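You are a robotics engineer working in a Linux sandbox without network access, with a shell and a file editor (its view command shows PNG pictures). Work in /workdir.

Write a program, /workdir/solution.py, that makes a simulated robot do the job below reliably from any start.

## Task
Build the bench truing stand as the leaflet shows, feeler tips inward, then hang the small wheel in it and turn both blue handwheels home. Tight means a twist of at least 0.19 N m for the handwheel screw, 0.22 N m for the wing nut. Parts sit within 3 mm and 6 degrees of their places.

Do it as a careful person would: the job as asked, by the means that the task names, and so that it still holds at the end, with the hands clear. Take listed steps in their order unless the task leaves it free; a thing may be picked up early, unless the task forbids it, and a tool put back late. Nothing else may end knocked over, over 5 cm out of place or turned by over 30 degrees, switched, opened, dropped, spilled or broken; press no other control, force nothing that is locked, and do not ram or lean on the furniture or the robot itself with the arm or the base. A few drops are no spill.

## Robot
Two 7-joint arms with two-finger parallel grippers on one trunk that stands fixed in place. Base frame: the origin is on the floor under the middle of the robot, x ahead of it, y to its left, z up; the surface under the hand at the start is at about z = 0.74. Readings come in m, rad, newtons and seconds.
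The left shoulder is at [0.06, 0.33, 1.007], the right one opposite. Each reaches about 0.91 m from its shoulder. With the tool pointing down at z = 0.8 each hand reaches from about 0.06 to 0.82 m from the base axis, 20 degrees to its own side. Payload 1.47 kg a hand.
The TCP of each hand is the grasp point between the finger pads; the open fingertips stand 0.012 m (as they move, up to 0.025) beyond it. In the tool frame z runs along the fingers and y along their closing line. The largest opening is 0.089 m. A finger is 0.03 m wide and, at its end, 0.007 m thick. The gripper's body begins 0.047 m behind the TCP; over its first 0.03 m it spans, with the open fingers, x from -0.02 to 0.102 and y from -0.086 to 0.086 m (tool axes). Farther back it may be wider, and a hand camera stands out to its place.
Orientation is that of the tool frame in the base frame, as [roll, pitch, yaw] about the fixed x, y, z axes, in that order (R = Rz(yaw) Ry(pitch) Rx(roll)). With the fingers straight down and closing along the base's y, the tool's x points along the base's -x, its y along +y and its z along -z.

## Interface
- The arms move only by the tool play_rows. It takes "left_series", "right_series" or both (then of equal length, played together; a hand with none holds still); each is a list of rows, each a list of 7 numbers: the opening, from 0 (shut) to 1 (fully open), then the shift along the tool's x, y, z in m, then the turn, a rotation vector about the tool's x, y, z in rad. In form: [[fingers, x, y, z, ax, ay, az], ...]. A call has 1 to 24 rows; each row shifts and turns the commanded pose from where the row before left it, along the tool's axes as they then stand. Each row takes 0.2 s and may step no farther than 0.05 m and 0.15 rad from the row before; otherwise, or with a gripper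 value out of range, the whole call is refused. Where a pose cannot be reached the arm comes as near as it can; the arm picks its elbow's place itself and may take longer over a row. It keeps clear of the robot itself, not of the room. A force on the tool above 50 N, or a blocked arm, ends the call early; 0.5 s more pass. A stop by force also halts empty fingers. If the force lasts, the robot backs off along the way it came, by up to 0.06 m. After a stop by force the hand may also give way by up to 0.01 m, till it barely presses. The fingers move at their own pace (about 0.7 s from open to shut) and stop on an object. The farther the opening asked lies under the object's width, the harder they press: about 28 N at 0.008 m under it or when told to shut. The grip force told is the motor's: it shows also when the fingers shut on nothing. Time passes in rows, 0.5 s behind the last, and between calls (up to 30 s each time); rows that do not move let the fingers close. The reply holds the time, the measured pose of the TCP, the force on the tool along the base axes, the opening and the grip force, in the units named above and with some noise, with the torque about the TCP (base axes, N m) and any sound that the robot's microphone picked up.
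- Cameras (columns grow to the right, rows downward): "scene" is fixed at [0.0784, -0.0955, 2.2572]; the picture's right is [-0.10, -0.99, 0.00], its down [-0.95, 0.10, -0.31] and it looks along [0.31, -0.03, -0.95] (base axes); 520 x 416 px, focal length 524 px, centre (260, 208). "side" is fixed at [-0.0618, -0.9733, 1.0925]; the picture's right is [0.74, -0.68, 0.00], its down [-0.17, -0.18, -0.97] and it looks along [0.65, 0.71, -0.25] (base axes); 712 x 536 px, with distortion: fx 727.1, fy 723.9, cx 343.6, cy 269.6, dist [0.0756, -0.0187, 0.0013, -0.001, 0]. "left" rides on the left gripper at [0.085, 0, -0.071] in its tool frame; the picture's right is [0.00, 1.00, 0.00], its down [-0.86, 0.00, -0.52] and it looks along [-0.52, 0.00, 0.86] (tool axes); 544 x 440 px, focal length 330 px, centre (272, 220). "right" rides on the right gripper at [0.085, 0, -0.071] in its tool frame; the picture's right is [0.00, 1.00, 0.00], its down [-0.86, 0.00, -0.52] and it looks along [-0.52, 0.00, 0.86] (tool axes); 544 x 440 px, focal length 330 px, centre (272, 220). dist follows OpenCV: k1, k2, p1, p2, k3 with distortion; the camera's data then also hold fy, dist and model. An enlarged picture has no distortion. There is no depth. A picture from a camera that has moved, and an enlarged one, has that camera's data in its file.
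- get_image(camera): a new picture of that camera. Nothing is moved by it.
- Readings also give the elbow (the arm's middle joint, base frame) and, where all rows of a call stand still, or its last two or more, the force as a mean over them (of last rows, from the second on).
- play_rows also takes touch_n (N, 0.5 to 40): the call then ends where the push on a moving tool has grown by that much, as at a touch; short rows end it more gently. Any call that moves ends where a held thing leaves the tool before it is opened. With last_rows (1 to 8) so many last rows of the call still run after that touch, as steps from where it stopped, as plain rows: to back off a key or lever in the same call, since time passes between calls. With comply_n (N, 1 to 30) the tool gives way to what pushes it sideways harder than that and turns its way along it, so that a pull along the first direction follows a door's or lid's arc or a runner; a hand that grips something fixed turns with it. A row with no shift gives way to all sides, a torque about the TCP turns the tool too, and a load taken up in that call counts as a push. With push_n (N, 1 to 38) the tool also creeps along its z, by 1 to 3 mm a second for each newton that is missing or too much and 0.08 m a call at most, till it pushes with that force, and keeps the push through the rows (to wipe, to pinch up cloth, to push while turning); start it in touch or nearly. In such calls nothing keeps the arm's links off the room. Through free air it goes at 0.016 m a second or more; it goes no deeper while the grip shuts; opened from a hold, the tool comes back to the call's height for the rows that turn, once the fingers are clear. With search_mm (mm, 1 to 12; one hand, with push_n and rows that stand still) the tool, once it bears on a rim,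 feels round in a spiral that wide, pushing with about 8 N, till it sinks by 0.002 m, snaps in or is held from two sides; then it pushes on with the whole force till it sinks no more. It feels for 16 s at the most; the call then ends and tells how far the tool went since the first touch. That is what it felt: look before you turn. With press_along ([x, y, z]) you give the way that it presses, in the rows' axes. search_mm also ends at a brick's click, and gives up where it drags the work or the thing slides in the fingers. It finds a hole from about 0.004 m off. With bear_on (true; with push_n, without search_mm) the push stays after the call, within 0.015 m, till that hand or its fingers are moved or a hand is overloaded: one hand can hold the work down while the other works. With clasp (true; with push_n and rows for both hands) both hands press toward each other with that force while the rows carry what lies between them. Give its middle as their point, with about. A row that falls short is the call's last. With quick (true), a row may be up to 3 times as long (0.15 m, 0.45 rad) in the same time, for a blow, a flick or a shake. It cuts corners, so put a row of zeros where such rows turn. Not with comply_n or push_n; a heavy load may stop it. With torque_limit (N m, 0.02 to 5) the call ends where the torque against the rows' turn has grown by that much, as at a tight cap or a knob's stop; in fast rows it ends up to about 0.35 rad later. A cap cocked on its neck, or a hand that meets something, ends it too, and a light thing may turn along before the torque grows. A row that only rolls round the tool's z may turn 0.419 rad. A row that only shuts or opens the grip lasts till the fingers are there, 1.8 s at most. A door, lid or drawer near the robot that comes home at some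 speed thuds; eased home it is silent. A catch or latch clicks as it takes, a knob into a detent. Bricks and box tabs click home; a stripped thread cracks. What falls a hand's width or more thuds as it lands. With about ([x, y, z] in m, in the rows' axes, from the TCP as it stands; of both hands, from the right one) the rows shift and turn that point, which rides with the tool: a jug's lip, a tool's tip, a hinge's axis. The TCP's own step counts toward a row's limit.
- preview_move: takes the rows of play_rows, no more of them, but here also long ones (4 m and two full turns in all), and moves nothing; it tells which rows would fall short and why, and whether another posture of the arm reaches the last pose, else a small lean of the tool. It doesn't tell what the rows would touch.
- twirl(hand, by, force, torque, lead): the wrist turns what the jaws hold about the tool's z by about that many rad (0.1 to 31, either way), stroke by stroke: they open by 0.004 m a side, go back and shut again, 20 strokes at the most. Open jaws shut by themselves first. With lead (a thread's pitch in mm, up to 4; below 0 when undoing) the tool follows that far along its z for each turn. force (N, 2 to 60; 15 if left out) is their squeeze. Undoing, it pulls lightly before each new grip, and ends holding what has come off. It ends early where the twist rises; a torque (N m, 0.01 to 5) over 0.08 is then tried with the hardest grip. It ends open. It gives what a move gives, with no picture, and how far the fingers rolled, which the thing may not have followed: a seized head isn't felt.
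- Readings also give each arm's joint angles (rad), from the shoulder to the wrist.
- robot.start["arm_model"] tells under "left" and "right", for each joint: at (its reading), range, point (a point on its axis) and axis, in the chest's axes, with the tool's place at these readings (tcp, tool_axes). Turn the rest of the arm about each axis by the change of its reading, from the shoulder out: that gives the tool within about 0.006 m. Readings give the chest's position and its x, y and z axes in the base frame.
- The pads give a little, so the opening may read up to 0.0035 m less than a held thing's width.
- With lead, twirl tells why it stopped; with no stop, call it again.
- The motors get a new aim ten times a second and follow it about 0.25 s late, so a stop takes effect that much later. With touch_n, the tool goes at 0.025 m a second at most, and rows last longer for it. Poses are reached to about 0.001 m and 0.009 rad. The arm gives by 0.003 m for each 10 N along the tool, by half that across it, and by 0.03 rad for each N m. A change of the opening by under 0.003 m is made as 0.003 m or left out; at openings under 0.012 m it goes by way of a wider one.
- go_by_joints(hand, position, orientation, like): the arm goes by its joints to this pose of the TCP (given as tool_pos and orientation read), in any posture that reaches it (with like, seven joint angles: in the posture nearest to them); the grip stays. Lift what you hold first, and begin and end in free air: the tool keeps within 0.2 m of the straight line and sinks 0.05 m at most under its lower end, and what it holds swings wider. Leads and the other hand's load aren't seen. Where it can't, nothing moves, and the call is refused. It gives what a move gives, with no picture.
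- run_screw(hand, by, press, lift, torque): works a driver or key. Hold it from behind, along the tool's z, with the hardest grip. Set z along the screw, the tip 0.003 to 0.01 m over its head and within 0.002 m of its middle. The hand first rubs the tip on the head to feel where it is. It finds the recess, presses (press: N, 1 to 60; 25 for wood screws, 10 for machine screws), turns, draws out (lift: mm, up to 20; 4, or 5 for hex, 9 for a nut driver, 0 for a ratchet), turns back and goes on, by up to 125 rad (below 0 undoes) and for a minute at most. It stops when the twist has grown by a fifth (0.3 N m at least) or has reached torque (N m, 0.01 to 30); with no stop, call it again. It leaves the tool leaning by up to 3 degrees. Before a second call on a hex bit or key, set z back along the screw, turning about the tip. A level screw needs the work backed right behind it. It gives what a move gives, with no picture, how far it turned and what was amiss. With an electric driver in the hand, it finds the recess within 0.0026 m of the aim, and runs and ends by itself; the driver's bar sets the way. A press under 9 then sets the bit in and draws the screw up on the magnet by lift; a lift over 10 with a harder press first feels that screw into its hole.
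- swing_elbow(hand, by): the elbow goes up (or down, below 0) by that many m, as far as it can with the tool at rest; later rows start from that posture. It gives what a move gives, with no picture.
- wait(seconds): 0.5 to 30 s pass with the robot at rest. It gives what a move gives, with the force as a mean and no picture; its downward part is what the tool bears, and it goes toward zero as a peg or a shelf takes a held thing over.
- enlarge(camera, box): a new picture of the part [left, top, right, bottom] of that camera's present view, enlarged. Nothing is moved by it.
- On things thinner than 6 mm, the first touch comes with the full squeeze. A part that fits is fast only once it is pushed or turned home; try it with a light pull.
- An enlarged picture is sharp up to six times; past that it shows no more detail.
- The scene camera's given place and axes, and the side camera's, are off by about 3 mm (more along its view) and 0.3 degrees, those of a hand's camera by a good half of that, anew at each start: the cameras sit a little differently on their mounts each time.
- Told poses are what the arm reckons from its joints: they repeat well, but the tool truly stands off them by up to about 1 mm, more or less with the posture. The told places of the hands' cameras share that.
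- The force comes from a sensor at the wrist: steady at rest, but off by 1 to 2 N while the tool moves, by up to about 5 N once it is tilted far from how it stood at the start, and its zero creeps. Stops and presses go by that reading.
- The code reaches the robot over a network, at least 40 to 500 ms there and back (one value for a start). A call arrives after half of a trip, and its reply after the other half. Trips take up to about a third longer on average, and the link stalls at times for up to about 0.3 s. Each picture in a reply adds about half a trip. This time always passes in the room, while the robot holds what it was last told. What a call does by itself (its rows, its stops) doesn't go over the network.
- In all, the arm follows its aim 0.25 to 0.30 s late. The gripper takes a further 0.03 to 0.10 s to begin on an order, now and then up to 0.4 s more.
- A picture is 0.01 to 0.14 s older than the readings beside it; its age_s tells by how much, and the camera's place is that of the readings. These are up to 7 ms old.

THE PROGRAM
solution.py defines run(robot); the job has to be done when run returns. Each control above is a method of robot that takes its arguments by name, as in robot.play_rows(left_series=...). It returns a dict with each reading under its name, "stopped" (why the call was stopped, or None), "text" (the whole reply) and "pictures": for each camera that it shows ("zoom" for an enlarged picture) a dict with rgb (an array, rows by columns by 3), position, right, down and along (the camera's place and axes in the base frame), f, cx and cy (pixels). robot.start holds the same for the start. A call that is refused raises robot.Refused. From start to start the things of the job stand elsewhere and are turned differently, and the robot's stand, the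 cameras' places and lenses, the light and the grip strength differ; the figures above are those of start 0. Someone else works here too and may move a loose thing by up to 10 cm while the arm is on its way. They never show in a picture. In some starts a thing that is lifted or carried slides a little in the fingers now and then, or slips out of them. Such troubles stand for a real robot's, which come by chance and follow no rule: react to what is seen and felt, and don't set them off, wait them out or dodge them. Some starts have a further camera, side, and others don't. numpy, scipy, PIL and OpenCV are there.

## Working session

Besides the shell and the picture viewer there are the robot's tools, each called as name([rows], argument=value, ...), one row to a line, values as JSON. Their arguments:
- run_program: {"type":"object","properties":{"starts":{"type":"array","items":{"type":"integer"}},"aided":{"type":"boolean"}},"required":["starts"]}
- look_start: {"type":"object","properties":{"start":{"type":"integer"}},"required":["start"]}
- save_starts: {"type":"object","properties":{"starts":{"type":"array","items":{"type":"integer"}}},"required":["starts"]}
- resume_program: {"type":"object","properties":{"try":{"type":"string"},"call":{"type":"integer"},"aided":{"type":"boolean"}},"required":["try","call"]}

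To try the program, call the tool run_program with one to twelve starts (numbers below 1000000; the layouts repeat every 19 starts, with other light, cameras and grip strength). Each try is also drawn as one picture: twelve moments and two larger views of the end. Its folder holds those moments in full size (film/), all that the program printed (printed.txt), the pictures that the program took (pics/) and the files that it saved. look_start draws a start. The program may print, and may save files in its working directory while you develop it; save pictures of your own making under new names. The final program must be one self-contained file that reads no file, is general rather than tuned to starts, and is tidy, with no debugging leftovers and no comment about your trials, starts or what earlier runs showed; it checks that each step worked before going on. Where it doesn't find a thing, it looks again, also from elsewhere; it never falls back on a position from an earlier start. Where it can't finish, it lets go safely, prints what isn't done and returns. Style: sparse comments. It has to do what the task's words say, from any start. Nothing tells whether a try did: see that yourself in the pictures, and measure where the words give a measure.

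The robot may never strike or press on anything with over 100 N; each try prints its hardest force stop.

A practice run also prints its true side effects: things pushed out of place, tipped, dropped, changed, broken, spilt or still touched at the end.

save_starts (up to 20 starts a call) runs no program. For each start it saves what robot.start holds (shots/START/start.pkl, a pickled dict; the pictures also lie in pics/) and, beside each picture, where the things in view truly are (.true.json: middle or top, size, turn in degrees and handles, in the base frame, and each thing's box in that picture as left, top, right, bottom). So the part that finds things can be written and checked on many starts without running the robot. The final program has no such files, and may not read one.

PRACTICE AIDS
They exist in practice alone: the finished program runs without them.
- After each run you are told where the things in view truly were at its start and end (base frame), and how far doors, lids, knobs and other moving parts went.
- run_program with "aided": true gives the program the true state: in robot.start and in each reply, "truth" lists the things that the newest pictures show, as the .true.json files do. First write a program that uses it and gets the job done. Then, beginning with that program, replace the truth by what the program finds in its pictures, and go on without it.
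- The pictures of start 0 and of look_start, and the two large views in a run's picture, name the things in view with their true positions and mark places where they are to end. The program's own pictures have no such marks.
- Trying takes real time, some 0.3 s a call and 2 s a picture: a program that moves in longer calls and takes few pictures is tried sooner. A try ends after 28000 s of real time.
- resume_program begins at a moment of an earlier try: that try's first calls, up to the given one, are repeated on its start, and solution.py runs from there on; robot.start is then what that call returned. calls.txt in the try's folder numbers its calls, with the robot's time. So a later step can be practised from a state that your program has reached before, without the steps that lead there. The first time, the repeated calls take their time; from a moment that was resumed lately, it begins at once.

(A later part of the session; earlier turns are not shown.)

```bash
cd /workdir; sed -n 262,312p src/i_job.py; cat src/c_parts.py
```

```text
        tools = np.array([posed(share) for share in (1, 0.7, 0.4, 0)])
        free = arm.clearance(tools, arm.gap + put.grip.slack, self.bench.hull(thing))
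        tool = tools[np.argmax(np.minimum(free, -0.5))]
        if kind.stored and kind.alike(place, thing.home, 3, 0.1):
            arm.settle(moved(tool, kind.lift * Z))
            if arm.touch(moved(tool, 4 * Z), 2.5, 3):
                arm.feel(-Z, 4, 4)
        else:
            arm.move(moved(tool, (SLIDE + 4) * Z), 12)
            arm.touch(moved(tool, 5 * Z), 3, 4)
        met = arm.touch(moved(arm.aim, ((tool - arm.aim)[2, 3] - 2.5) * Z), 2.5, 1.2)
        note('set down', met, free, (arm.pose - tool)[:3, 3], arm.force, show=(view, [(kind.shape, thing.pose)]))
        self.release(put)
        thing.pose = place
        thing.known = self.relocate(arm, thing)

    def put_aside(self, arm):
        """Sets the held thing down wherever its present seat in the fingers allows."""
        thing, kind = arm.held, arm.held.kind
        grip, places = Grip(inv(arm.grip), arm.width, 0, 0, False, 10), [thing.home, *rest_places(self.bench, thing)]
        puts = Options(arm, kind, places, self.bench.hull(thing), kind.lift * Z, sway=kind.sway, grips=[grip])
        n = puts.cost[:, 0].argmin()
        if not np.isfinite(puts.cost[n, 0]):
            raise Trouble(f'there is no place to set the {kind.name} down')
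        self.set_down(thing, puts.stance(n, 0), places[n])


# ---------------------------------------------------------------- the job

class Job(Handling):
    def __init__(self, robot):
        super().__init__(robot)
        self.sites = sites()

    def ends(self, site, thing):
        """Each arm's options for holding the thing at the site."""
        B, kind = self.bench.base.pose, site.kind
        if kind is NUT:
            return [Spin(arm, kind, B @ site.seat, self.bench.hull(thing)) for arm in self.arms]
        way, use = (site.entry + 10 + SLIDE * site.axis[2]) * B[:3, :3] @ site.axis, [g.mounts for g in kind.grips]
        ends = [Options(arm, kind, [B @ site.seat], self.bench.hull(thing), way, use) for arm in self.arms]
        for options in ends:
            sight = apply(B @ site.seat, site.focus) - (options.tools @ MOUNT)[..., :3, 3]
            options.all += 3 * (1 - np.abs(sight @ unit(way)) / np.linalg.norm(sight, axis=-1)) * site.axis[2]
        return ends

    def choose(self, site):
        """The thing to fetch for a site, the options for mounting it, and the next carry."""
        kind, bench, goal = site.kind, self.bench, (self.bench.base.pose @ site.seat)[:3, 3]
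        if not bench.loose(kind):
            bench.things.append(Thing(kind, pose(goal)))
# ---------------------------------------------------------------- the parts

class Kind:
    """A sort of thing: its shape, how it can lie, which turns leave it alike, and how it can be held."""

    def __init__(self, name, pieces, step, ups=(Z,), stored=None, parks=(), twins=(np.eye(4),), grips=(), centre=None,
                 hull=None, lift=48.0, sway=0.0, hangs=False, thread=None, phases=(np.eye(4),), seen=0.36):
        self.name, self.shape, self.twins, self.seen = name, Shape(pieces, step), np.array(twins), seen
        self.stored, self.lift, self.sway, self.round = stored, lift, sway, len(twins) > 2
        self.hangs, self.thread, self.phases = hangs, thread, phases
        self.hull = np.array([p.hull for p in self.shape.solids] if hull is None else hull)
        self.centre = self.shape.middle if centre is None else np.array(centre, float)
        self.rests, self.parks = [self.resting(up) for up in ups], [self.resting(up) for up in parks]
        if stored:
            self.rests.insert(0, moved(self.resting(stored[0]), stored[1] * Z))
        self.grips = [g for g in grips if room(g.pose @ hand_hull(g.width + g.slack), self.hull).min() > 0 or self.round]

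    def nearest(self, T, U):
        """That twin of the pose T which is turned most like U."""
        twins = T @ self.twins
        T = twins[np.argmax(np.sum(twins[:, :3, :3] * U[:3, :3], (1, 2)))]
        R = T[:3, :3].T @ U[:3, :3]
        return T @ turn(Z, np.arctan2(R[1, 0] - R[0, 1], R[0, 0] + R[1, 1])) if self.round else T

    def plain(self, T):
        """The pose, without the roll of a thing that lies on its side and is free to roll."""
        if self.round and abs(T[2, 2]) < 0.97:
            return frame(T[:3, 3], T[:3, 2], Z)
        return frame(T[:3, 3], T[:3, 2], T[:3, 0] * (1, 1, 0)) if self.sway and abs(T[2, 1]) > 0.7 else T

    def rolled(self, T):
        return bool(self.sway) and apart(T, self.plain(T))[1] > 0.12

    def alike(self, T, U, off, twist):
        core = pose(self.shape.core)
        return np.all(np.less(apart(self.nearest(T, U) @ core, U @ core), (off, twist)))

    def resting(self, up):
        """Its pose on the plane z = 0, with that direction of its own upward."""
        T = inv(frame(self.shape.core, up, X if abs(unit(up)[0]) < 0.7 else Z))
        return moved(T, -apply(T, self.shape.corners)[:, 2].min() * Z)


class Grip:
    """The tool's pose in the frame of a thing. Only one that `mounts` it suits its place on the stand."""

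    def __init__(self, at, width, depth, cost, mounts, slack, cornered=False):
        self.pose, self.width, self.depth, self.cost, self.mounts, self.slack = at, width, depth, cost, mounts, slack
        self.cornered = cornered


# `twist` is aimed for, `strokes` count in steps of ten degrees, the open hand draws back by `clear` between strokes,
# and a thing that is not yet on its thread may tilt about its point at `pivot`.
Thread = namedtuple('Thread', 'lead travel twist strokes clear pivot')


def grips(point, closing, down, width, depth, pitches=(0,), leans=(0,), cost=0.0, mounts=True, slack=14.0, edge=None):
    """Grips whose fingertips reach `depth` past the point.

    With `edge`, the point lies that far off the pads' middle, and it is their lowest corner that reaches so deep.
    """
    out = []
    for pitch, lean, y in itertools.product(rad(pitches), rad(leans), (closing, -closing)):
        z = apply(turn(closing, pitch), down)
        at = frame(point, z, np.cross(y, z)) @ turn(X, lean)
        aside, reach = 0.0, depth
        if edge is not None:
            aside = -edge * (np.sign(np.dot(at[:3, 0], down)) if pitch else np.dot(y, closing))
            reach = (depth - (15.3 - edge) * abs(np.sin(pitch))) / np.cos(pitch)
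        at = at @ shift(aside, 0, reach - tip(width))
        out.append(Grip(at, width, depth, cost + 4 * abs(lean), mounts, slack, edge is not None))
    return out


def tilted(a, b, degrees):
    return a * np.cos(rad(degrees)) + b * np.sin(rad(degrees))


def spins(n):
    return [turn(Z, 2 * PI * k / n) for k in range(n)]


STUDS = ((-150, 60), (150, 60), (0, -80))
POSTS = [(x, y, 46) for x, y in STUDS] + [(x, y, 37) for x, y in ((-105, 60), (105, 60), (0, -40))]
PLATE, FOOT = 26.0, 32.0

BASE = Kind('base', [
    box(-180, 180, 30, 90, 20, 25.3, 'green'), box(-25, 25, -100, 30, 20, 25.3, 'green'),
    box(-50, 50, -15, 15, 20, 25.3, 'green'), box(-189.5, 189.5, -109.5, 109.5, 0, 20, 'wood'),
    *(rod(2.8, 25.3, top, 'steel', x, y, 6, drawn=False) for x, y, top in POSTS)], 8)
POST_SHAPES = [(Shape([rod(4, 25.3, top - 2, 'steel', n=16), rod(4, top - 2, top, 'steel', n=16, taper=0.75)], 1.0),
                shift(x, y)) for x, y, top in POSTS]

LEAN = shift(0, 0, 1) @ turn(Y, rad(31))
LEAFLET = Kind('leaflet', [box(0, 2, -210, 210, 0, 308, 'paper', T=LEAN)], 15,
               hull=[LEAN @ block(-3, 5, -212, 212, 0, 311), LEAN @ block(0, 90, -140, 140, 0, 311),
                     block(60, 190, -140, 140, 0, 100), block(0, 190, -212, 212, 0, 4)])

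CUPS, PEGS = [(-82.5, y) for y in (-28, 28)], [(x, y) for x in (-25, 30, 85) for y in (-28, 28)]
TRAY = Kind('tray', [
    box(-110, 110, -57.5, 57.5, 0, 10, 'wood'), *(rod(11, 10, 28, 'wood', x, y, 8, drawn=False) for x, y in CUPS),
    *(rod(3.5, 10, 21, 'wood', x, y, 6, drawn=False) for x, y in PEGS)], 8)

CRADLE = Kind('cradle', [box(-30, 62, -30, 30, 0, 4, 'wood'), box(10, 57, -21, 21, 4, 36, 'wood')], 8)

CHOCK = Kind('chock', [box(-51, 51, -76, 76, 0, 10, 'wood'), box(-27, 27, -70, 70, 10, 43, 'wood')], 8)

UPRIGHT = Kind('upright', [
    box(-88, 22, -20, 20, 0, 5.7, 'green'), box(-73.6, -68.5, -12.9, 12.9, 5.7, 137.5, 'green'),
    prism(circle(14.4, 6, 0, 150), -80, -62.4, 'green', ALONG_X), box(-103, -97.2, -17.8, 17.8, 118, 145.4, 'green'),
    box(-102.9, -73.6, -12.7, 12.7, 112, 118, 'green'),
    *(box(-103, -97.2, s * 4.6, s * 17.8, 145.4, 151.8, 'green') for s in (1, -1)),
    *(box(-103, -97.2, s * 4.6, s * 17.8, 151.8, 165.7, 'green', upper=oblong(-99.3, -97.1, s * 14, s * 18))
      for s in (1, -1)),
    *(mark(circle(4.55, 12, x), 5.7, 'green') for x in (0, -45)),
    mark(circle(7.1, 16, 0, 150), -62.4, 'green', ALONG_X)], 4,
    ups=(Z, Y, -Y, tilted(X, Z, 7), tilted(-X, -Z, 27)), parks=(Z,), centre=(-62, 0, 75),
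    grips=grips((-82.7, 0, 145), X, -Z, 40.6, 24, (0, -15, 15))
    + grips((-82.7, 0, 145), X, -Z, 40.6, 17, (-30, 30, -45, 45, -60, 60), cost=0.5)
    + grips((-82.7, 0, 145), X, -Z, 40.6, 9, (-45, 45, -60, 60, -75, 75, -90, 90), cost=3)
    + grips((-71, 0, 85), Y, -Z, 25.8, 10, (-110, -90, -70, -55, 55, 70, 90, 110), cost=1, mounts=False))

BAR = Kind('gauge bar', [
    box(-13.9, 13.9, -16, 68, 0, 5.2, 'black'), box(-45.9, 45.9, 68, 91.6, 0, 5.2, 'black'),
    *(box(x - 9.6, x + 9.6, 70.4, 89.6, 5.2, 21.3, 'black') for x in (-35, 35)),
    *(mark(circle(7.6, 4, x, 80, PI / 4), 21.3, 'black') for x in (-35, 35)),
    *(mark(circle(4.65, 12, 0, y), 5.2, 'black') for y in (0, 40))], 3,
    ups=(Z, tilted(-Z, Y, 10), tilted(-Y, -Z, 7)), parks=(Z, tilted(-Y, -Z, 7)), centre=(0, 58, 5),
    grips=grips((0, 22, 5), X, -Z, 28, 4.2) + grips((0, 50, 5), X, -Z, 28, 4.2, cost=2)
    + sum((grips((x, 80, 17), X, -Z, 20, 4, (0, -15, 15, -25, 25), cost=4) for x in (-35, 35)), [])
    + grips((0, 42, 2.6), X, -Z, 28, 2.2, (35, 45), cost=6, mounts=False, edge=14)
    + grips((0, 35, 2.6), X, Z, 28, 8, (-30, -45), cost=4, mounts=False, edge=8))

WASHER = Kind('washer', [rod(11.75, 0.6, 1.8, 'steel', n=28), rod(11, 0, 0.6, 'steel', n=8, drawn=False),
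                         mark(circle(4.8, 16), 1.8, 'steel')], 2,
              stored=(Z, 18), twins=spins(24), hull=[block(-12, 12, -12, 12, 0, 2)], seen=0.5,
              grips=grips((0, 0, 1), Y, -Z, 24, 4, slack=12)
              + grips((0, 0, 1), Y, -Z, 24, 5.5, (10, 20), cost=0.5, slack=12, edge=7)
              + grips((0, 0, 1), Y, -Z, 24, 5.5, (30, 40), cost=1, slack=12, edge=12)
              + [g for g in grips((0, 0, 1), Y, -Z, 24, 0.4, (30, 40), cost=4, slack=8, edge=15.3) if g.pose[2, 0] > 0])

WING = np.array([(7, 2.5), (12, 4.2), (19.8, 14.1), (18.9, 20.7), (13.1, 21.65), (6.1, 11)])
NUT = Kind('wing nut', [
    rod(7.8, 0, 11, 'brass'), mark(circle(4.7, 12), 0, 'brass', facing=-1), mark(circle(4.7, 12), 11, 'brass'),
    *(prism(WING * (s, 1), -1.57, 1.57, 'brass', ALONG_Y) for s in (1, -1))], 1.5,
    ups=(Y, tilted(Y, X, 15), tilted(Y, -X, 15), Z, tilted(Y, -Z, 32)), parks=(Z, Y), seen=0.27,
    hull=[block(-7.8, 7.8, -7.8, 7.8, 0, 11), *(spins(2) @ turn(Y, rad(38)) @ block(-3, 7, -1.6, 1.6, 6.3, 28))],
    twins=spins(2), centre=(0, 0, 8), sway=0.42, thread=Thread(1.25, 10.8, 0.33, (18,), 11, 0),
    grips=grips((0, 0, 17), Y, -Z, 3.1, 3.5, slack=11)
    + grips((0, 0, 21), X, -Y, 39.6, 6.9, mounts=False, slack=11)
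    + grips((0, 0, 21), X, -Y, 39.4, 6.9, leans=(-5, 5, -10, 10, -15, 15), cost=0.5, mounts=False, slack=11)
    + grips((0, 0, 17.4), X, -Y, 39.6, 6.9, (0, -10, 10, -20, 20, -30, 30), cost=1, mounts=False, slack=8, edge=9)
    + grips((0, 0, 10.8), Z, -Y, 21.6, 6.9, leans=(0, -7, 7, -15, 15), cost=1, mounts=False, slack=9)
    + grips((0, 0, 5.5), Z, -Y, 11, -3, leans=(0, -10, 10), cost=7, mounts=False, slack=8)
    + sum((grips((s * 3.9, 0, 11.9), tilted(s * X, Z, 38), -Y, 34.4, 6.9, (0, -10, 10, -20, 20, -30, 30), cost=2,
                 mounts=False, slack=9, edge=6) for s in (1, -1)), [])
    + grips((0, 0, 17.4), X, tilted(-Y, Z, 32), 39.6, 2.7, cost=3, mounts=False, slack=11)
    + grips((0, 0, 17.4), X, tilted(-Y, Z, 32), 39.6, 2.7, (-25, 25), cost=6, mounts=False, slack=9, edge=14)
    + grips((0, 0, 17.4), X, -Z, 39.6, 10, (0, -25, 25), cost=4, mounts=False, slack=10))

FEELER = Kind('feeler', [
    box(-4.8, 4.8, -4.8, 4.8, 0, 69.6, 'red'), rod(3, 4.8, 14, 'steel', 0, 61, 10, T=ALONG_X),
    rod(3, 14, 18.5, 'steel', 0, 61, 10, T=ALONG_X, taper=0.3)], 2.5,
    ups=(Z, Y, -Y, X, tilted(-X, Z, 12)), parks=(Z,), centre=(0, 0, 35), lift=60.0,
    grips=[g for g in grips((0, 0, 60), Y, -Z, 10, 18, (0, -20, 20, -35, 35, -50, 50))
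           if angle((g.pose @ MOUNT)[:3, 3] - 60 * Z, Z) > 0.4]
    + [g for closing, down in ((X, Y), (X, -Y), (Y, X), (Y, -X))
       for g in grips((0, 0, 40), closing, down, 10, 4.2, (-25, 25, -40, 40), cost=3, mounts=False, slack=10, edge=11)
       if g.pose[2, 2] < 0])

LOBES = circle(1, 42) * (26.4 + 1.58 * np.cos(np.arange(42) * PI / 3))[:, None]
SCREW = Kind('handwheel', [
    prism(LOBES, -7, 7, 'blue', smooth=True), rod(8.9, 7, 9.2, 'blue', n=12), rod(6.6, 9.2, 47.5, 'any', n=16),
    rod(6.33, 47.5, 62, 'any', n=16), mark(circle(20, 24), -7, 'blue', facing=-1)], 3,
    ups=(tilted(X, -Z, 20), Z), stored=(X, 5.7), twins=spins(14), centre=(0, 0, 18),
    thread=Thread(1.75, 5.2, 0.3, (30, 26, 22, 18, 13, 9), 0, 43), phases=spins(49)[:7],
    grips=grips((0, 0, 0), Y, Z, 54, 8) + grips((0, 0, 0), Y, Z, 54, 15, (25, 35, 50, 70, 90))
    + grips((0, 0, 0), Y, -Z, 54, 6.3, (30, 45), cost=3, mounts=False, edge=10))

WHEEL = Kind('wheel', [
    *hoop(101.8, 107, 12.7, 'black'), *hoop(98.7, 102.5, 7.8, 'black'), rod(11, -26, 26, 'any', n=12),
    *(rod(14.5, z, z + 8.6, 'any', n=12) for z in (26, -34.6)), rod(7.5, -45.3, 45.3, 'any', n=8),
    rod(3.8, -57.7, 57.7, 'any', n=8)], 8,
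    ups=(tilted(Z, X, 24),), stored=(X, 10.5), twins=[a @ b for a in spins(18) for b in (np.eye(4), turn(X, PI))],
    hull=[*(T @ block(-104, 104, -28, 28, -13, 13) for T in spins(12)[:6]), block(-21, 21, -21, 21, -35, 35),
          block(-8, 8, -8, 8, -58, 58)], lift=65.0, hangs=True,
    grips=grips((102, 0, 0), Z, -X, 25.4, 24, (0, -20, 20, -40, 40)))

SPOT = Kind('spot', [rod(1, -1, 0, 'any', n=4)], 5, twins=spins(12),
            grips=grips((0, 0, 0), Y, -Z, 0, 0, slack=0) + grips((0, 0, 0), Y, -Z, 0, 0, (20, 40), slack=0, edge=15.3))

KIT = {BASE: 1, LEAFLET: 1, TRAY: 1, UPRIGHT: 2, BAR: 1, WASHER: 3, NUT: 3, FEELER: 2, WHEEL: 1, SCREW: 2}
HOLDERS = {SCREW: CRADLE, WHEEL: CHOCK}


class Site:
    """A place on the base. The thing goes in against `axis` and first meets its mate `entry` before its seat.

    It is pushed up to `beyond` past the seat, and falls by `drop` when it is let go. The camera watches `span` round
    the thing's point `focus`; once mounted, the share `seen` of its outline has to show within `play` of the seat.
    """

    def __init__(self, kind, seat, entry, focus, span, axis=Z, beyond=3.5, drop=0.0, seen=0.3, play=4.0):
        self.kind, self.seat, self.entry, self.focus, self.span, self.axis = kind, seat, entry, focus, span, axis
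        self.beyond, self.drop, self.seen, self.play = beyond, drop, seen, play
        self.thing, self.done = None, False


def sites():
    """In the leaflet's order."""
    sides = level(-150, 60, PLATE, PI), level(150, 60, PLATE, 0)
    return [*(Site(UPRIGHT, T, 20, (-25, 0, -10), 65, seen=0.12) for T in sides),
            Site(BAR, shift(0, -80, PLATE), 20, (0, 30, -10), 70),
            *(Site(WASHER, shift(x, y, FOOT + 5), 9, (0, 0, -10), 40, beyond=1.5, drop=5, seen=0.4, play=2.5)
              for x, y in STUDS),
            *(Site(NUT, shift(x, y, 44.5), 0, (0, 0, -5), 40, drop=3, play=7) for x, y in STUDS),
            *(Site(FEELER, level(x, 0, FOOT, yaw), 16, (0, 0, 15), 55) for x, yaw in ((-35, 0), (35, PI))),
            Site(WHEEL, frame((0, 60, PLATE + 150), X, Z), 22, (0, 0, 0), 95),
            *(Site(SCREW, T @ frame((-28.3, 0, 150), -X, Z), 28, (0, 0, 50), 55, T[:3, 0], 1.5, play=7) for T in sides)]
```

```bash
cd /workdir; cat src/g_bench.py; cat src/d_vision.py
```

```text
# ---------------------------------------------------------------- what is on the bench

class Thing:
    """`seat` is its pose on the base once it is mounted, `home` where it was first seen."""

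    def __init__(self, kind, T):
        self.kind, self.pose, self.home, self.seat, self.known = kind, T, T, None, True
        self.missed = []

    @property
    def middle(self):
        return apply(self.pose, self.kind.shape.middle)


class Bench:
    """The things that have been seen, and how they are found in pictures."""

    def __init__(self):
        self.things, self.back = [], 720.0

    def all(self, kind):
        return [t for t in self.things if t.kind is kind]

    def loose(self, kind):
        return [t for t in self.all(kind) if t.seat is None]

    @property
    def base(self):
        return self.all(BASE)[0]

    def move_stand(self, T):
        self.base.pose = T
        for thing in self.things:
            if thing.seat is not None:
                thing.pose = T @ thing.seat

    def shapes(self, *but):
        return [(t.kind.shape, t.pose) for t in self.things if t.known and t not in but]

    def hull(self, *but):
        """Boxes round the things, the trunk, the bench top, and the unseen space behind the bench."""
        return np.concatenate([*(t.pose @ t.kind.hull for t in self.things if t.known and t not in but),
                               [block(-300, 130, -420, 420, 0, 1070), block(150, 1500, -1500, 1500, 0, TABLE),
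                                block(self.back, 1500, -1500, 1500, 0, 2500)]])

    def ground(self, p, *but):
        """The height of the highest level face under a point."""
        boxes = self.hull(*but)
        tops = peaks(boxes)
        local = np.linalg.solve(boxes[:, :3, :3], (np.c_[np.tile(p[:2], (len(boxes), 1)), boxes[:, 2, 3]]
                                                   - boxes[:, :3, 3])[..., None])[..., 0]
        wide = np.linalg.norm(boxes[:, :2, :3], axis=1)
        under = (np.abs(local).max(1) < 1) & (tops < p[2]) & (np.sort(wide, 1)[:, 1] > 8)
        return tops[under].max(initial=TABLE)

    def rested(self, kind, T, *but):
        """The rest that is nearest to this pose, if one is near."""
        middle, best = apply(T, kind.shape.middle), (1.0, None)
        floors = TABLE, self.ground(np.r_[middle[:2], apply(T, kind.shape.corners)[:, 2].min() + 5], *but)
        for rest, twin, floor in itertools.product(kind.rests, kind.twins, floors):
            up = (T @ twin)[:3, :3] @ rest[2, :3]
            rise = floor + apply(rest, kind.shape.middle)[2] - middle[2]
            misfit = np.hypot(angle(up, Z) / 0.2, rise / 6)
            if misfit < best[0]:
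                best = misfit, moved(turned(T, unit(np.cross(up, Z)) * angle(up, Z), middle), rise * Z)
        return best[1]

    def refine(self, kind, T, views, *but, first=4.0):
        """Fits a guess to the pictures, lying flat on its support if they allow that."""
        middle, others = apply(T, kind.shape.middle), self.shapes(*but)
        views = [v for v in views if v.shows(middle, -0.6 * kind.shape.radius)]
        tilt, reaches, best = min(0.2, 4 / kind.shape.radius), np.geomspace(first, 0.7, 5), []
        for spread in (10, 10, 0.1, 0.002, 0.002, 0.3), (10, 10, 3, tilt, tilt, 0.3), (5, 5, 0.1, 0.002, 0.002, 0.2):
            flat = spread[2] < 1
            guess = self.rested(kind, T, *but) if flat else T
            if guess is not None and (flat or kind.grips or not best):
                T, support = fit_kind(kind, [guess], views, spread, others, reaches[2 * bool(best):])
                best.append((support + 0.08 * flat, support, T))
        return max(best, key=lambda c: c[0])[1:]

    def seeds(self, kind, views, free, height):
        """Places worth a closer search, each with the views that show most of it."""
        patches = sorted(((share, p, v) for v, view in enumerate(views)
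                          for share, p in blobs(kind, view, free[v], TABLE + height)), key=lambda c: -c[0])
        groups = []
        for _, p, v in patches:
            if 180 < p[0] < 950 and all(norm(p - base.middle) < 700 for base in self.all(BASE)):
                near = [g for g in groups if norm(g[0][0] - p) < 0.7 * kind.shape.radius + 8]
                if near:
                    near[0].append((p, v))
                else:
                    groups.append([(p, v)])
        return [seed for group in groups for seed in group[:2]]

    def search(self, kind, views, *but, count=1, around=None, span=None, rests=None, yaws=None, least=None):
        """Poses at which the pictures show things of this kind, apart from the known ones; the clearest first."""
        rests, radius = rests or kind.rests, kind.shape.radius
        free = [open_part(view, self.shapes(*but), kind.shape.colour) for view in views]
        if around is None:
            seeds = self.seeds(kind, views, free, apply(rests[0], kind.shape.core)[2])
        else:
            seeds = [(around, v) for v, view in enumerate(views) if view.shows(around, -0.5 * span)]
        guesses, tried, found, best = [], [], [], []
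        span, known = span or 0.7 * radius + 6, [t.pose for t in self.all(kind) if t.known and t not in but]

        def floor(p):
            return self.ground(np.r_[p[:2], TABLE + 35], *but) if kind.grips else TABLE

        for p, v in seeds:
            near = p + span * np.array(list(itertools.product(np.linspace(-1, 1, 7), np.linspace(-1, 1, 7), [0])))
            levels = {round(floor(q)) for q in near}
            for z in levels:
                swept = sweep(kind, views[v], free[v], np.r_[p[:2], z], rests, span, yaws, count + 1)
                guesses += [(score, T) for score, T in swept if abs(floor(apply(T, kind.centre)) - z) < 7]
        for _, T in sorted(guesses, key=lambda c: -c[0]):
            if len(tried) < 3 + 3 * count and not any(kind.alike(T, U, 0.15 * radius + 2, 0.2) for U in tried):
                tried.append(T)
                found.append(self.refine(kind, T, views, *but, first=max(4, radius / 12)))
        for support, T in sorted(found, key=lambda c: -c[0] - 0.5 * coverage(kind.shape, c[1], views, free)):
            if len(best) < count and not any(kind.alike(T, U, 0.9 * radius, 4) for U in best):
                support, T = max((support, T), self.refine(kind, T, views, *but, first=max(3, radius / 15)),
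                                 key=lambda c: c[0])
                if support > (least or kind.seen) and not any(kind.alike(T, U, 0.25 * radius + 3, 4) for U in known):
                    best.append(T)
        return best

    def add(self, kind, views, **how):
        missing = KIT[kind] - len(self.all(kind))
        for T in self.search(kind, views, count=missing, **how) if missing else ():
            self.things.append(Thing(kind, T))
            self.place(self.things[-1], T)

    def place(self, thing, T):
        """Notes where a thing has been found, and so where that is which lies on it or under it."""
        kind, before = thing.kind, thing.pose
        if kind is BASE:
            self.move_stand(T)
        if kind is TRAY:
            for other in self.loose(WASHER) + self.loose(FEELER):
                if np.all(np.abs(apply(inv(before), other.home[:3, 3])[:2]) < (110, 57)):
                    other.pose = T @ inv(before) @ other.pose if apart(other.pose, other.home)[0] < 5 else other.pose
                    other.home = T @ inv(before) @ other.home
        if kind in HOLDERS and abs(T[2, 2]) < 0.1 and abs(T[2, 3] - TABLE - kind.rests[0][2, 3]) < 3:
            self.things = [t for t in self.things
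                           if t.kind is not HOLDERS[kind] or norm((t.pose - thing.home)[:2, 3]) > 20]
            self.things.append(Thing(HOLDERS[kind], level(*T[:2, 3], TABLE, yaw_of(T[:3, 2]))))
            thing.home = T
        thing.pose, thing.known = T, True

    def find_back(self, views):
        """The bench's back edge: the first long line across the pictures behind the farthest thing."""
        least = max([t.pose[0, 3] + (185 if t.kind is LEAFLET else 55) for t in self.things] + [720])
        xs, ys = least + np.arange(-16, 120, 2.0), np.arange(-600, 500, 5.0)
        points, steps = np.dstack([*np.meshgrid(xs, ys), np.full((len(ys), len(xs)), TABLE)]), []
        for view in views:
            uv = view.project(points)
            shown = (view.inside(uv, 2) * sample(open_part(view, self.shapes(), 'paper'), uv) > 0.9).all(1)
            light = np.log(sample(view.image, uv)[shown].sum(2) + 20)
            steps += list(np.abs(light[:, 3:] - light[:, :-3]))
        lines = np.flatnonzero(np.median(steps, 0) > 0.08) if len(steps) > 30 else []
        self.back = max(least, xs[lines[0]]) if len(lines) else least

    def find_large(self, views):
        self.add(BASE, views)
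        for base in self.all(BASE):
            self.add(LEAFLET, views, around=base.middle + 140 * X, span=90, yaws=rad(np.arange(-12, 13, 3)))
        for kind in TRAY, BAR, UPRIGHT:
            self.add(kind, views, rests=kind.rests[:1])

    def look_over(self, tray, views):
        """Finds the feelers in the tray's cups and the washers on its pegs."""
        def redness(T):
            return max(share_of('red', view, apply(T, np.outer((35, 45, 55), Z))) for view in views)

        def vacant(T):
            return all(norm((t.pose - T)[:2, 3]) > 15 for t in self.all(FEELER) + self.all(WASHER))

        cups = [level(x, y, 10, PI) for x, y in CUPS]
        tray.pose = max(tray.pose @ spins(2), key=lambda T: sum(redness(T @ cup) for cup in cups))
        self.things += [Thing(FEELER, T) for T in tray.pose @ cups if redness(T) > 0.6 and vacant(T)]
        pegs = [T for T in (tray.pose @ shift(x, y, 18) for x, y in PEGS) if vacant(T)]
        fits = sorted((self.refine(WASHER, T, views) for T in pegs), key=lambda c: -c[0])
        note('pegs', np.array([c[0] for c in fits]))
        self.things += [Thing(WASHER, T) for support, T in fits[:KIT[WASHER] - len(self.all(WASHER))] if support > 0.45]

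    def find_rest(self, views):
        for tray in self.all(TRAY):
            self.look_over(tray, views)
        for kind in UPRIGHT, WHEEL, SCREW, FEELER:
            self.add(kind, views, rests=kind.rests[:1])
        self.add(NUT, views, rests=NUT.rests[:4])


# ---------------------------------------------------------------- pictures

class View:
    """A picture from a hand's camera."""

    def __init__(self, picture, side, mount, white, gap):
        self.side, self.tool, self.mount, self.gap = side, camera_of(picture) @ inv(MOUNT), mount, gap
        self.f, self.centre = float(picture['f']), np.array([picture['cx'], picture['cy']], float)
        self.image = cv2.GaussianBlur(np.asarray(picture['rgb'], np.float32), (0, 0), 0.6) / np.float32(white)
        self.size = np.array(self.image.shape[1::-1])
        self.maps = {}

    @property
    def pose(self):
        return self.tool @ self.mount

    @property
    def blocks(self):
        return [(shape, self.tool @ at) for shape, at in fingers(self.gap, FINGER_ROOM)]

    @property
    def eye(self):
        return self.pose[:3, 3]

    def project(self, P):
        Q = (np.asarray(P, float) - self.eye) @ self.pose[:3, :3]
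        return self.centre + self.f * Q[..., :2] / np.maximum(Q[..., 2:], 1.0)

    def scale(self, p):
        return self.f / max(np.dot(p - self.eye, self.pose[:3, 2]), 20.0)

    def on_plane(self, uv, z):
        uv = np.asarray(uv, float)
        ray = np.concatenate([(uv - self.centre) / self.f, np.ones(uv.shape[:-1] + (1,))], -1) @ self.pose[:3, :3].T
        return self.eye + ray * (z - self.eye[2]) / np.minimum(ray[..., 2:], -1e-3)

    def inside(self, uv, margin=0):
        return np.all((uv >= margin) & (uv <= self.size - margin), axis=-1)

    def shows(self, p, margin=0):
        return np.dot(p - self.eye, self.pose[:3, 2]) > 40 and self.inside(self.project(p), margin * self.scale(p))

    def likeness(self, colour):
        if colour not in self.maps:
            self.maps[colour] = colour_map(self.image, colour)
        return self.maps[colour]


def camera_of(picture):
    axes = np.column_stack([picture['right'], picture['down'], picture['along']])
    return pose(1000 * np.asarray(picture['position']), Rotation.from_matrix(axes).as_matrix())


def sample(image, uv):
    uv = (uv - 0.5).astype(np.float32)
    return cv2.remap(image, uv[..., 0], uv[..., 1], cv2.INTER_LINEAR, borderMode=cv2.BORDER_REPLICATE)


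def ramp(x, a, b):
    return np.clip((x - a) / (b - a), 0, 1)


def colour_map(image, colour):
    """How much each pixel looks like that material, from 0 to 1; the bench's grey is about 128."""
    r, g, b = np.log(np.moveaxis(image, 2, 0) + 6)
    if colour == 'green':
        return ramp(g - r, 0.06, 0.18) * ramp(g - b, -0.05, 0.05)
    if colour == 'red':
        return ramp((r - g) - np.abs(g - b), 0.2, 0.5)
    if colour == 'blue':
        return ramp(b - r, 0.25, 0.45) * ramp(b - g, 0.0, 0.1)
    if colour == 'brass':
        return ramp((g - b) - (r - g), 0.3, 0.55) * ramp(r - g, 0.0, 0.1)
    if colour == 'wood':
        return ramp(r - b, 0.2, 0.4) * ramp(r - g, 0.6, 0.45) * ramp(r - g, 0.05, 0.12)
    if colour == 'black':
        return ramp(np.maximum(np.maximum(r, g), b), 4.65, 4.25) * ramp(np.abs(r - b), 0.6, 0.35)
    if colour == 'paper':
        return ramp(g, 4.95, 5.2) * ramp(r - b, 0.4, 0.25)
    if colour == 'steel':
        return ramp(np.abs(r - b), 0.4, 0.2) * ramp(g - r, 0.18, 0.06) * ramp(g, 3.9, 4.3)
    return np.ones_like(g)


def share_of(colour, view, points):
    uv = view.project(points)
    return float(np.mean(sample(view.likeness(colour), uv[None]) * view.inside(uv)))


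def white_of(pictures):
    """The colour of the grey bench in these pictures, over 128."""
    pixels = np.vstack([cv2.blur(np.asarray(p['rgb'], np.float32), (5, 5))[::4, ::4].reshape(-1, 3) for p in pictures])
    r, g, b = np.log(pixels.T + 1)
    grey = (pixels.max(1) > 55) & (pixels.max(1) < 235) & (np.abs(g - (r + b) / 2) < 0.07) & (b - r < 0.35)
    if grey.sum() < 200:
        return np.ones(3)
    grey &= r - b <= np.percentile((r - b)[grey], 45)
    return np.median(pixels[grey], 0) / 128


def visible_edges(shape, T, view, others):
    """The numbers of the edge points in view, and for each 0 on a crease, 1 before the thing itself, 2 on its outline."""
    eye = apply(inv(T), view.eye)
    ray = eye - shape.points
    ray /= np.linalg.norm(ray, axis=1)[:, None]
    f1, f2 = np.sum(ray * shape.n1, 1), np.sum(ray * shape.n2, 1)
    outline = f1 * f2 < 0
    crease = (np.minimum(f1, f2) > 0.1) & ~shape.smooth
    i = np.flatnonzero(outline | crease)
    i = i[view.inside(view.project(apply(T, shape.points[i])), 3)]
    out = shape.n1[i] + shape.n2[i]
    lifted = shape.points[i] + 0.5 * ray[i] + 0.15 * out / np.linalg.norm(out, axis=1)[:, None]
    shown = ~shape.hides(eye, lifted)
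    i, lifted = i[shown], lifted[shown]
    for other, at in others:
        shown = ~other.hides(apply(inv(at), view.eye), apply(inv(at) @ T, lifted))
        i, lifted = i[shown], lifted[shown]
    behind = lifted - 2 * shape.radius * ray[i]
    return i, outline[i] * (2 - shape.hides(eye, behind + (lifted - shape.points[i])))


def match_edges(shape, T, view, i, outline, reach):
    """Looks across each edge for its picture: gives points, normals, offsets in pixels, strengths."""
    P = apply(T, shape.points[i])
    uv = view.project(P)
    along = view.project(P + 0.1 * shape.tangents[i] @ T[:3, :3].T) - uv
    stretch = np.linalg.norm(along, axis=1) + 1e-9
    along /= stretch[:, None]
    normal = along[:, ::-1] * (1, -1)
    outward = view.project(P + 0.1 * (shape.n1[i] + shape.n2[i]) @ T[:3, :3].T) - uv
    normal *= np.where(np.sum(normal * outward, 1) < 0, -1, 1)[:, None]
    scale = view.scale(P.mean(0))
    sigma = max(reach * scale, 1.0)
    pitch = max(0.5, sigma / 6)
    k = int(2.2 * sigma / pitch) + 6
    steps = np.arange(-k, k + 1) * pitch
    line = uv[:, None] + steps[None, :, None] * normal[:, None]
    profile = sum(sample(view.image, line + s * along[:, None]) for s in (-1.5, 0, 1.5)) / 3
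    w = max(1, int(round(1 / pitch)))
    change = np.zeros(profile.shape[:2], np.float32)
    a, b = profile[:, 2 * w:], profile[:, :-2 * w]
    change[:, w:-w] = np.linalg.norm(a - b, axis=2) / (np.linalg.norm(a + b, axis=2) / 2 + 60)
    own = np.empty_like(change)
    for colour in set(shape.colours[i]):
        rows = shape.colours[i] == colour
        own[rows] = sample(view.likeness(colour), line[rows])
    far = max(1, int(round(2 / pitch)))
    within, without = np.roll(own, far, 1), np.roll(own, -far, 1)
    plain = (outline == 2) & ~np.isin(shape.colours[i], ('any', 'steel'))
    fits = np.where(outline[:, None], (0.15 + 0.85 * within) * (1 - 0.6 * without * plain[:, None]),
                    0.05 + 0.35 * np.maximum(within, without))
    fits[outline == 1] *= 0.7
    strength = change ** 2 / (change ** 2 + 0.05 ** 2) * fits * view.inside(line, 1)
    peak = (change >= np.roll(change, 1, 1)) & (change > np.roll(change, -1, 1))
    peak[:, :far + 1] = peak[:, -far - 1:] = False
    best = np.argmax(peak * strength * np.sqrt(change) * np.exp(-0.5 * (steps / sigma) ** 2), 1)
    best = np.clip(best, 1, len(steps) - 2)
    rows = np.arange(len(i))
    lo, mid, hi = change[rows, best - 1], change[rows, best], change[rows, best + 1]
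    offset = steps[best] + pitch * np.clip(0.5 * (lo - hi) / np.minimum(lo - 2 * mid + hi, -1e-6), -1, 1)
    weight = shape.weights[i] * np.minimum(1, stretch / (0.1 * scale))
    return P, normal, offset, (peak * strength)[rows, best], weight
```

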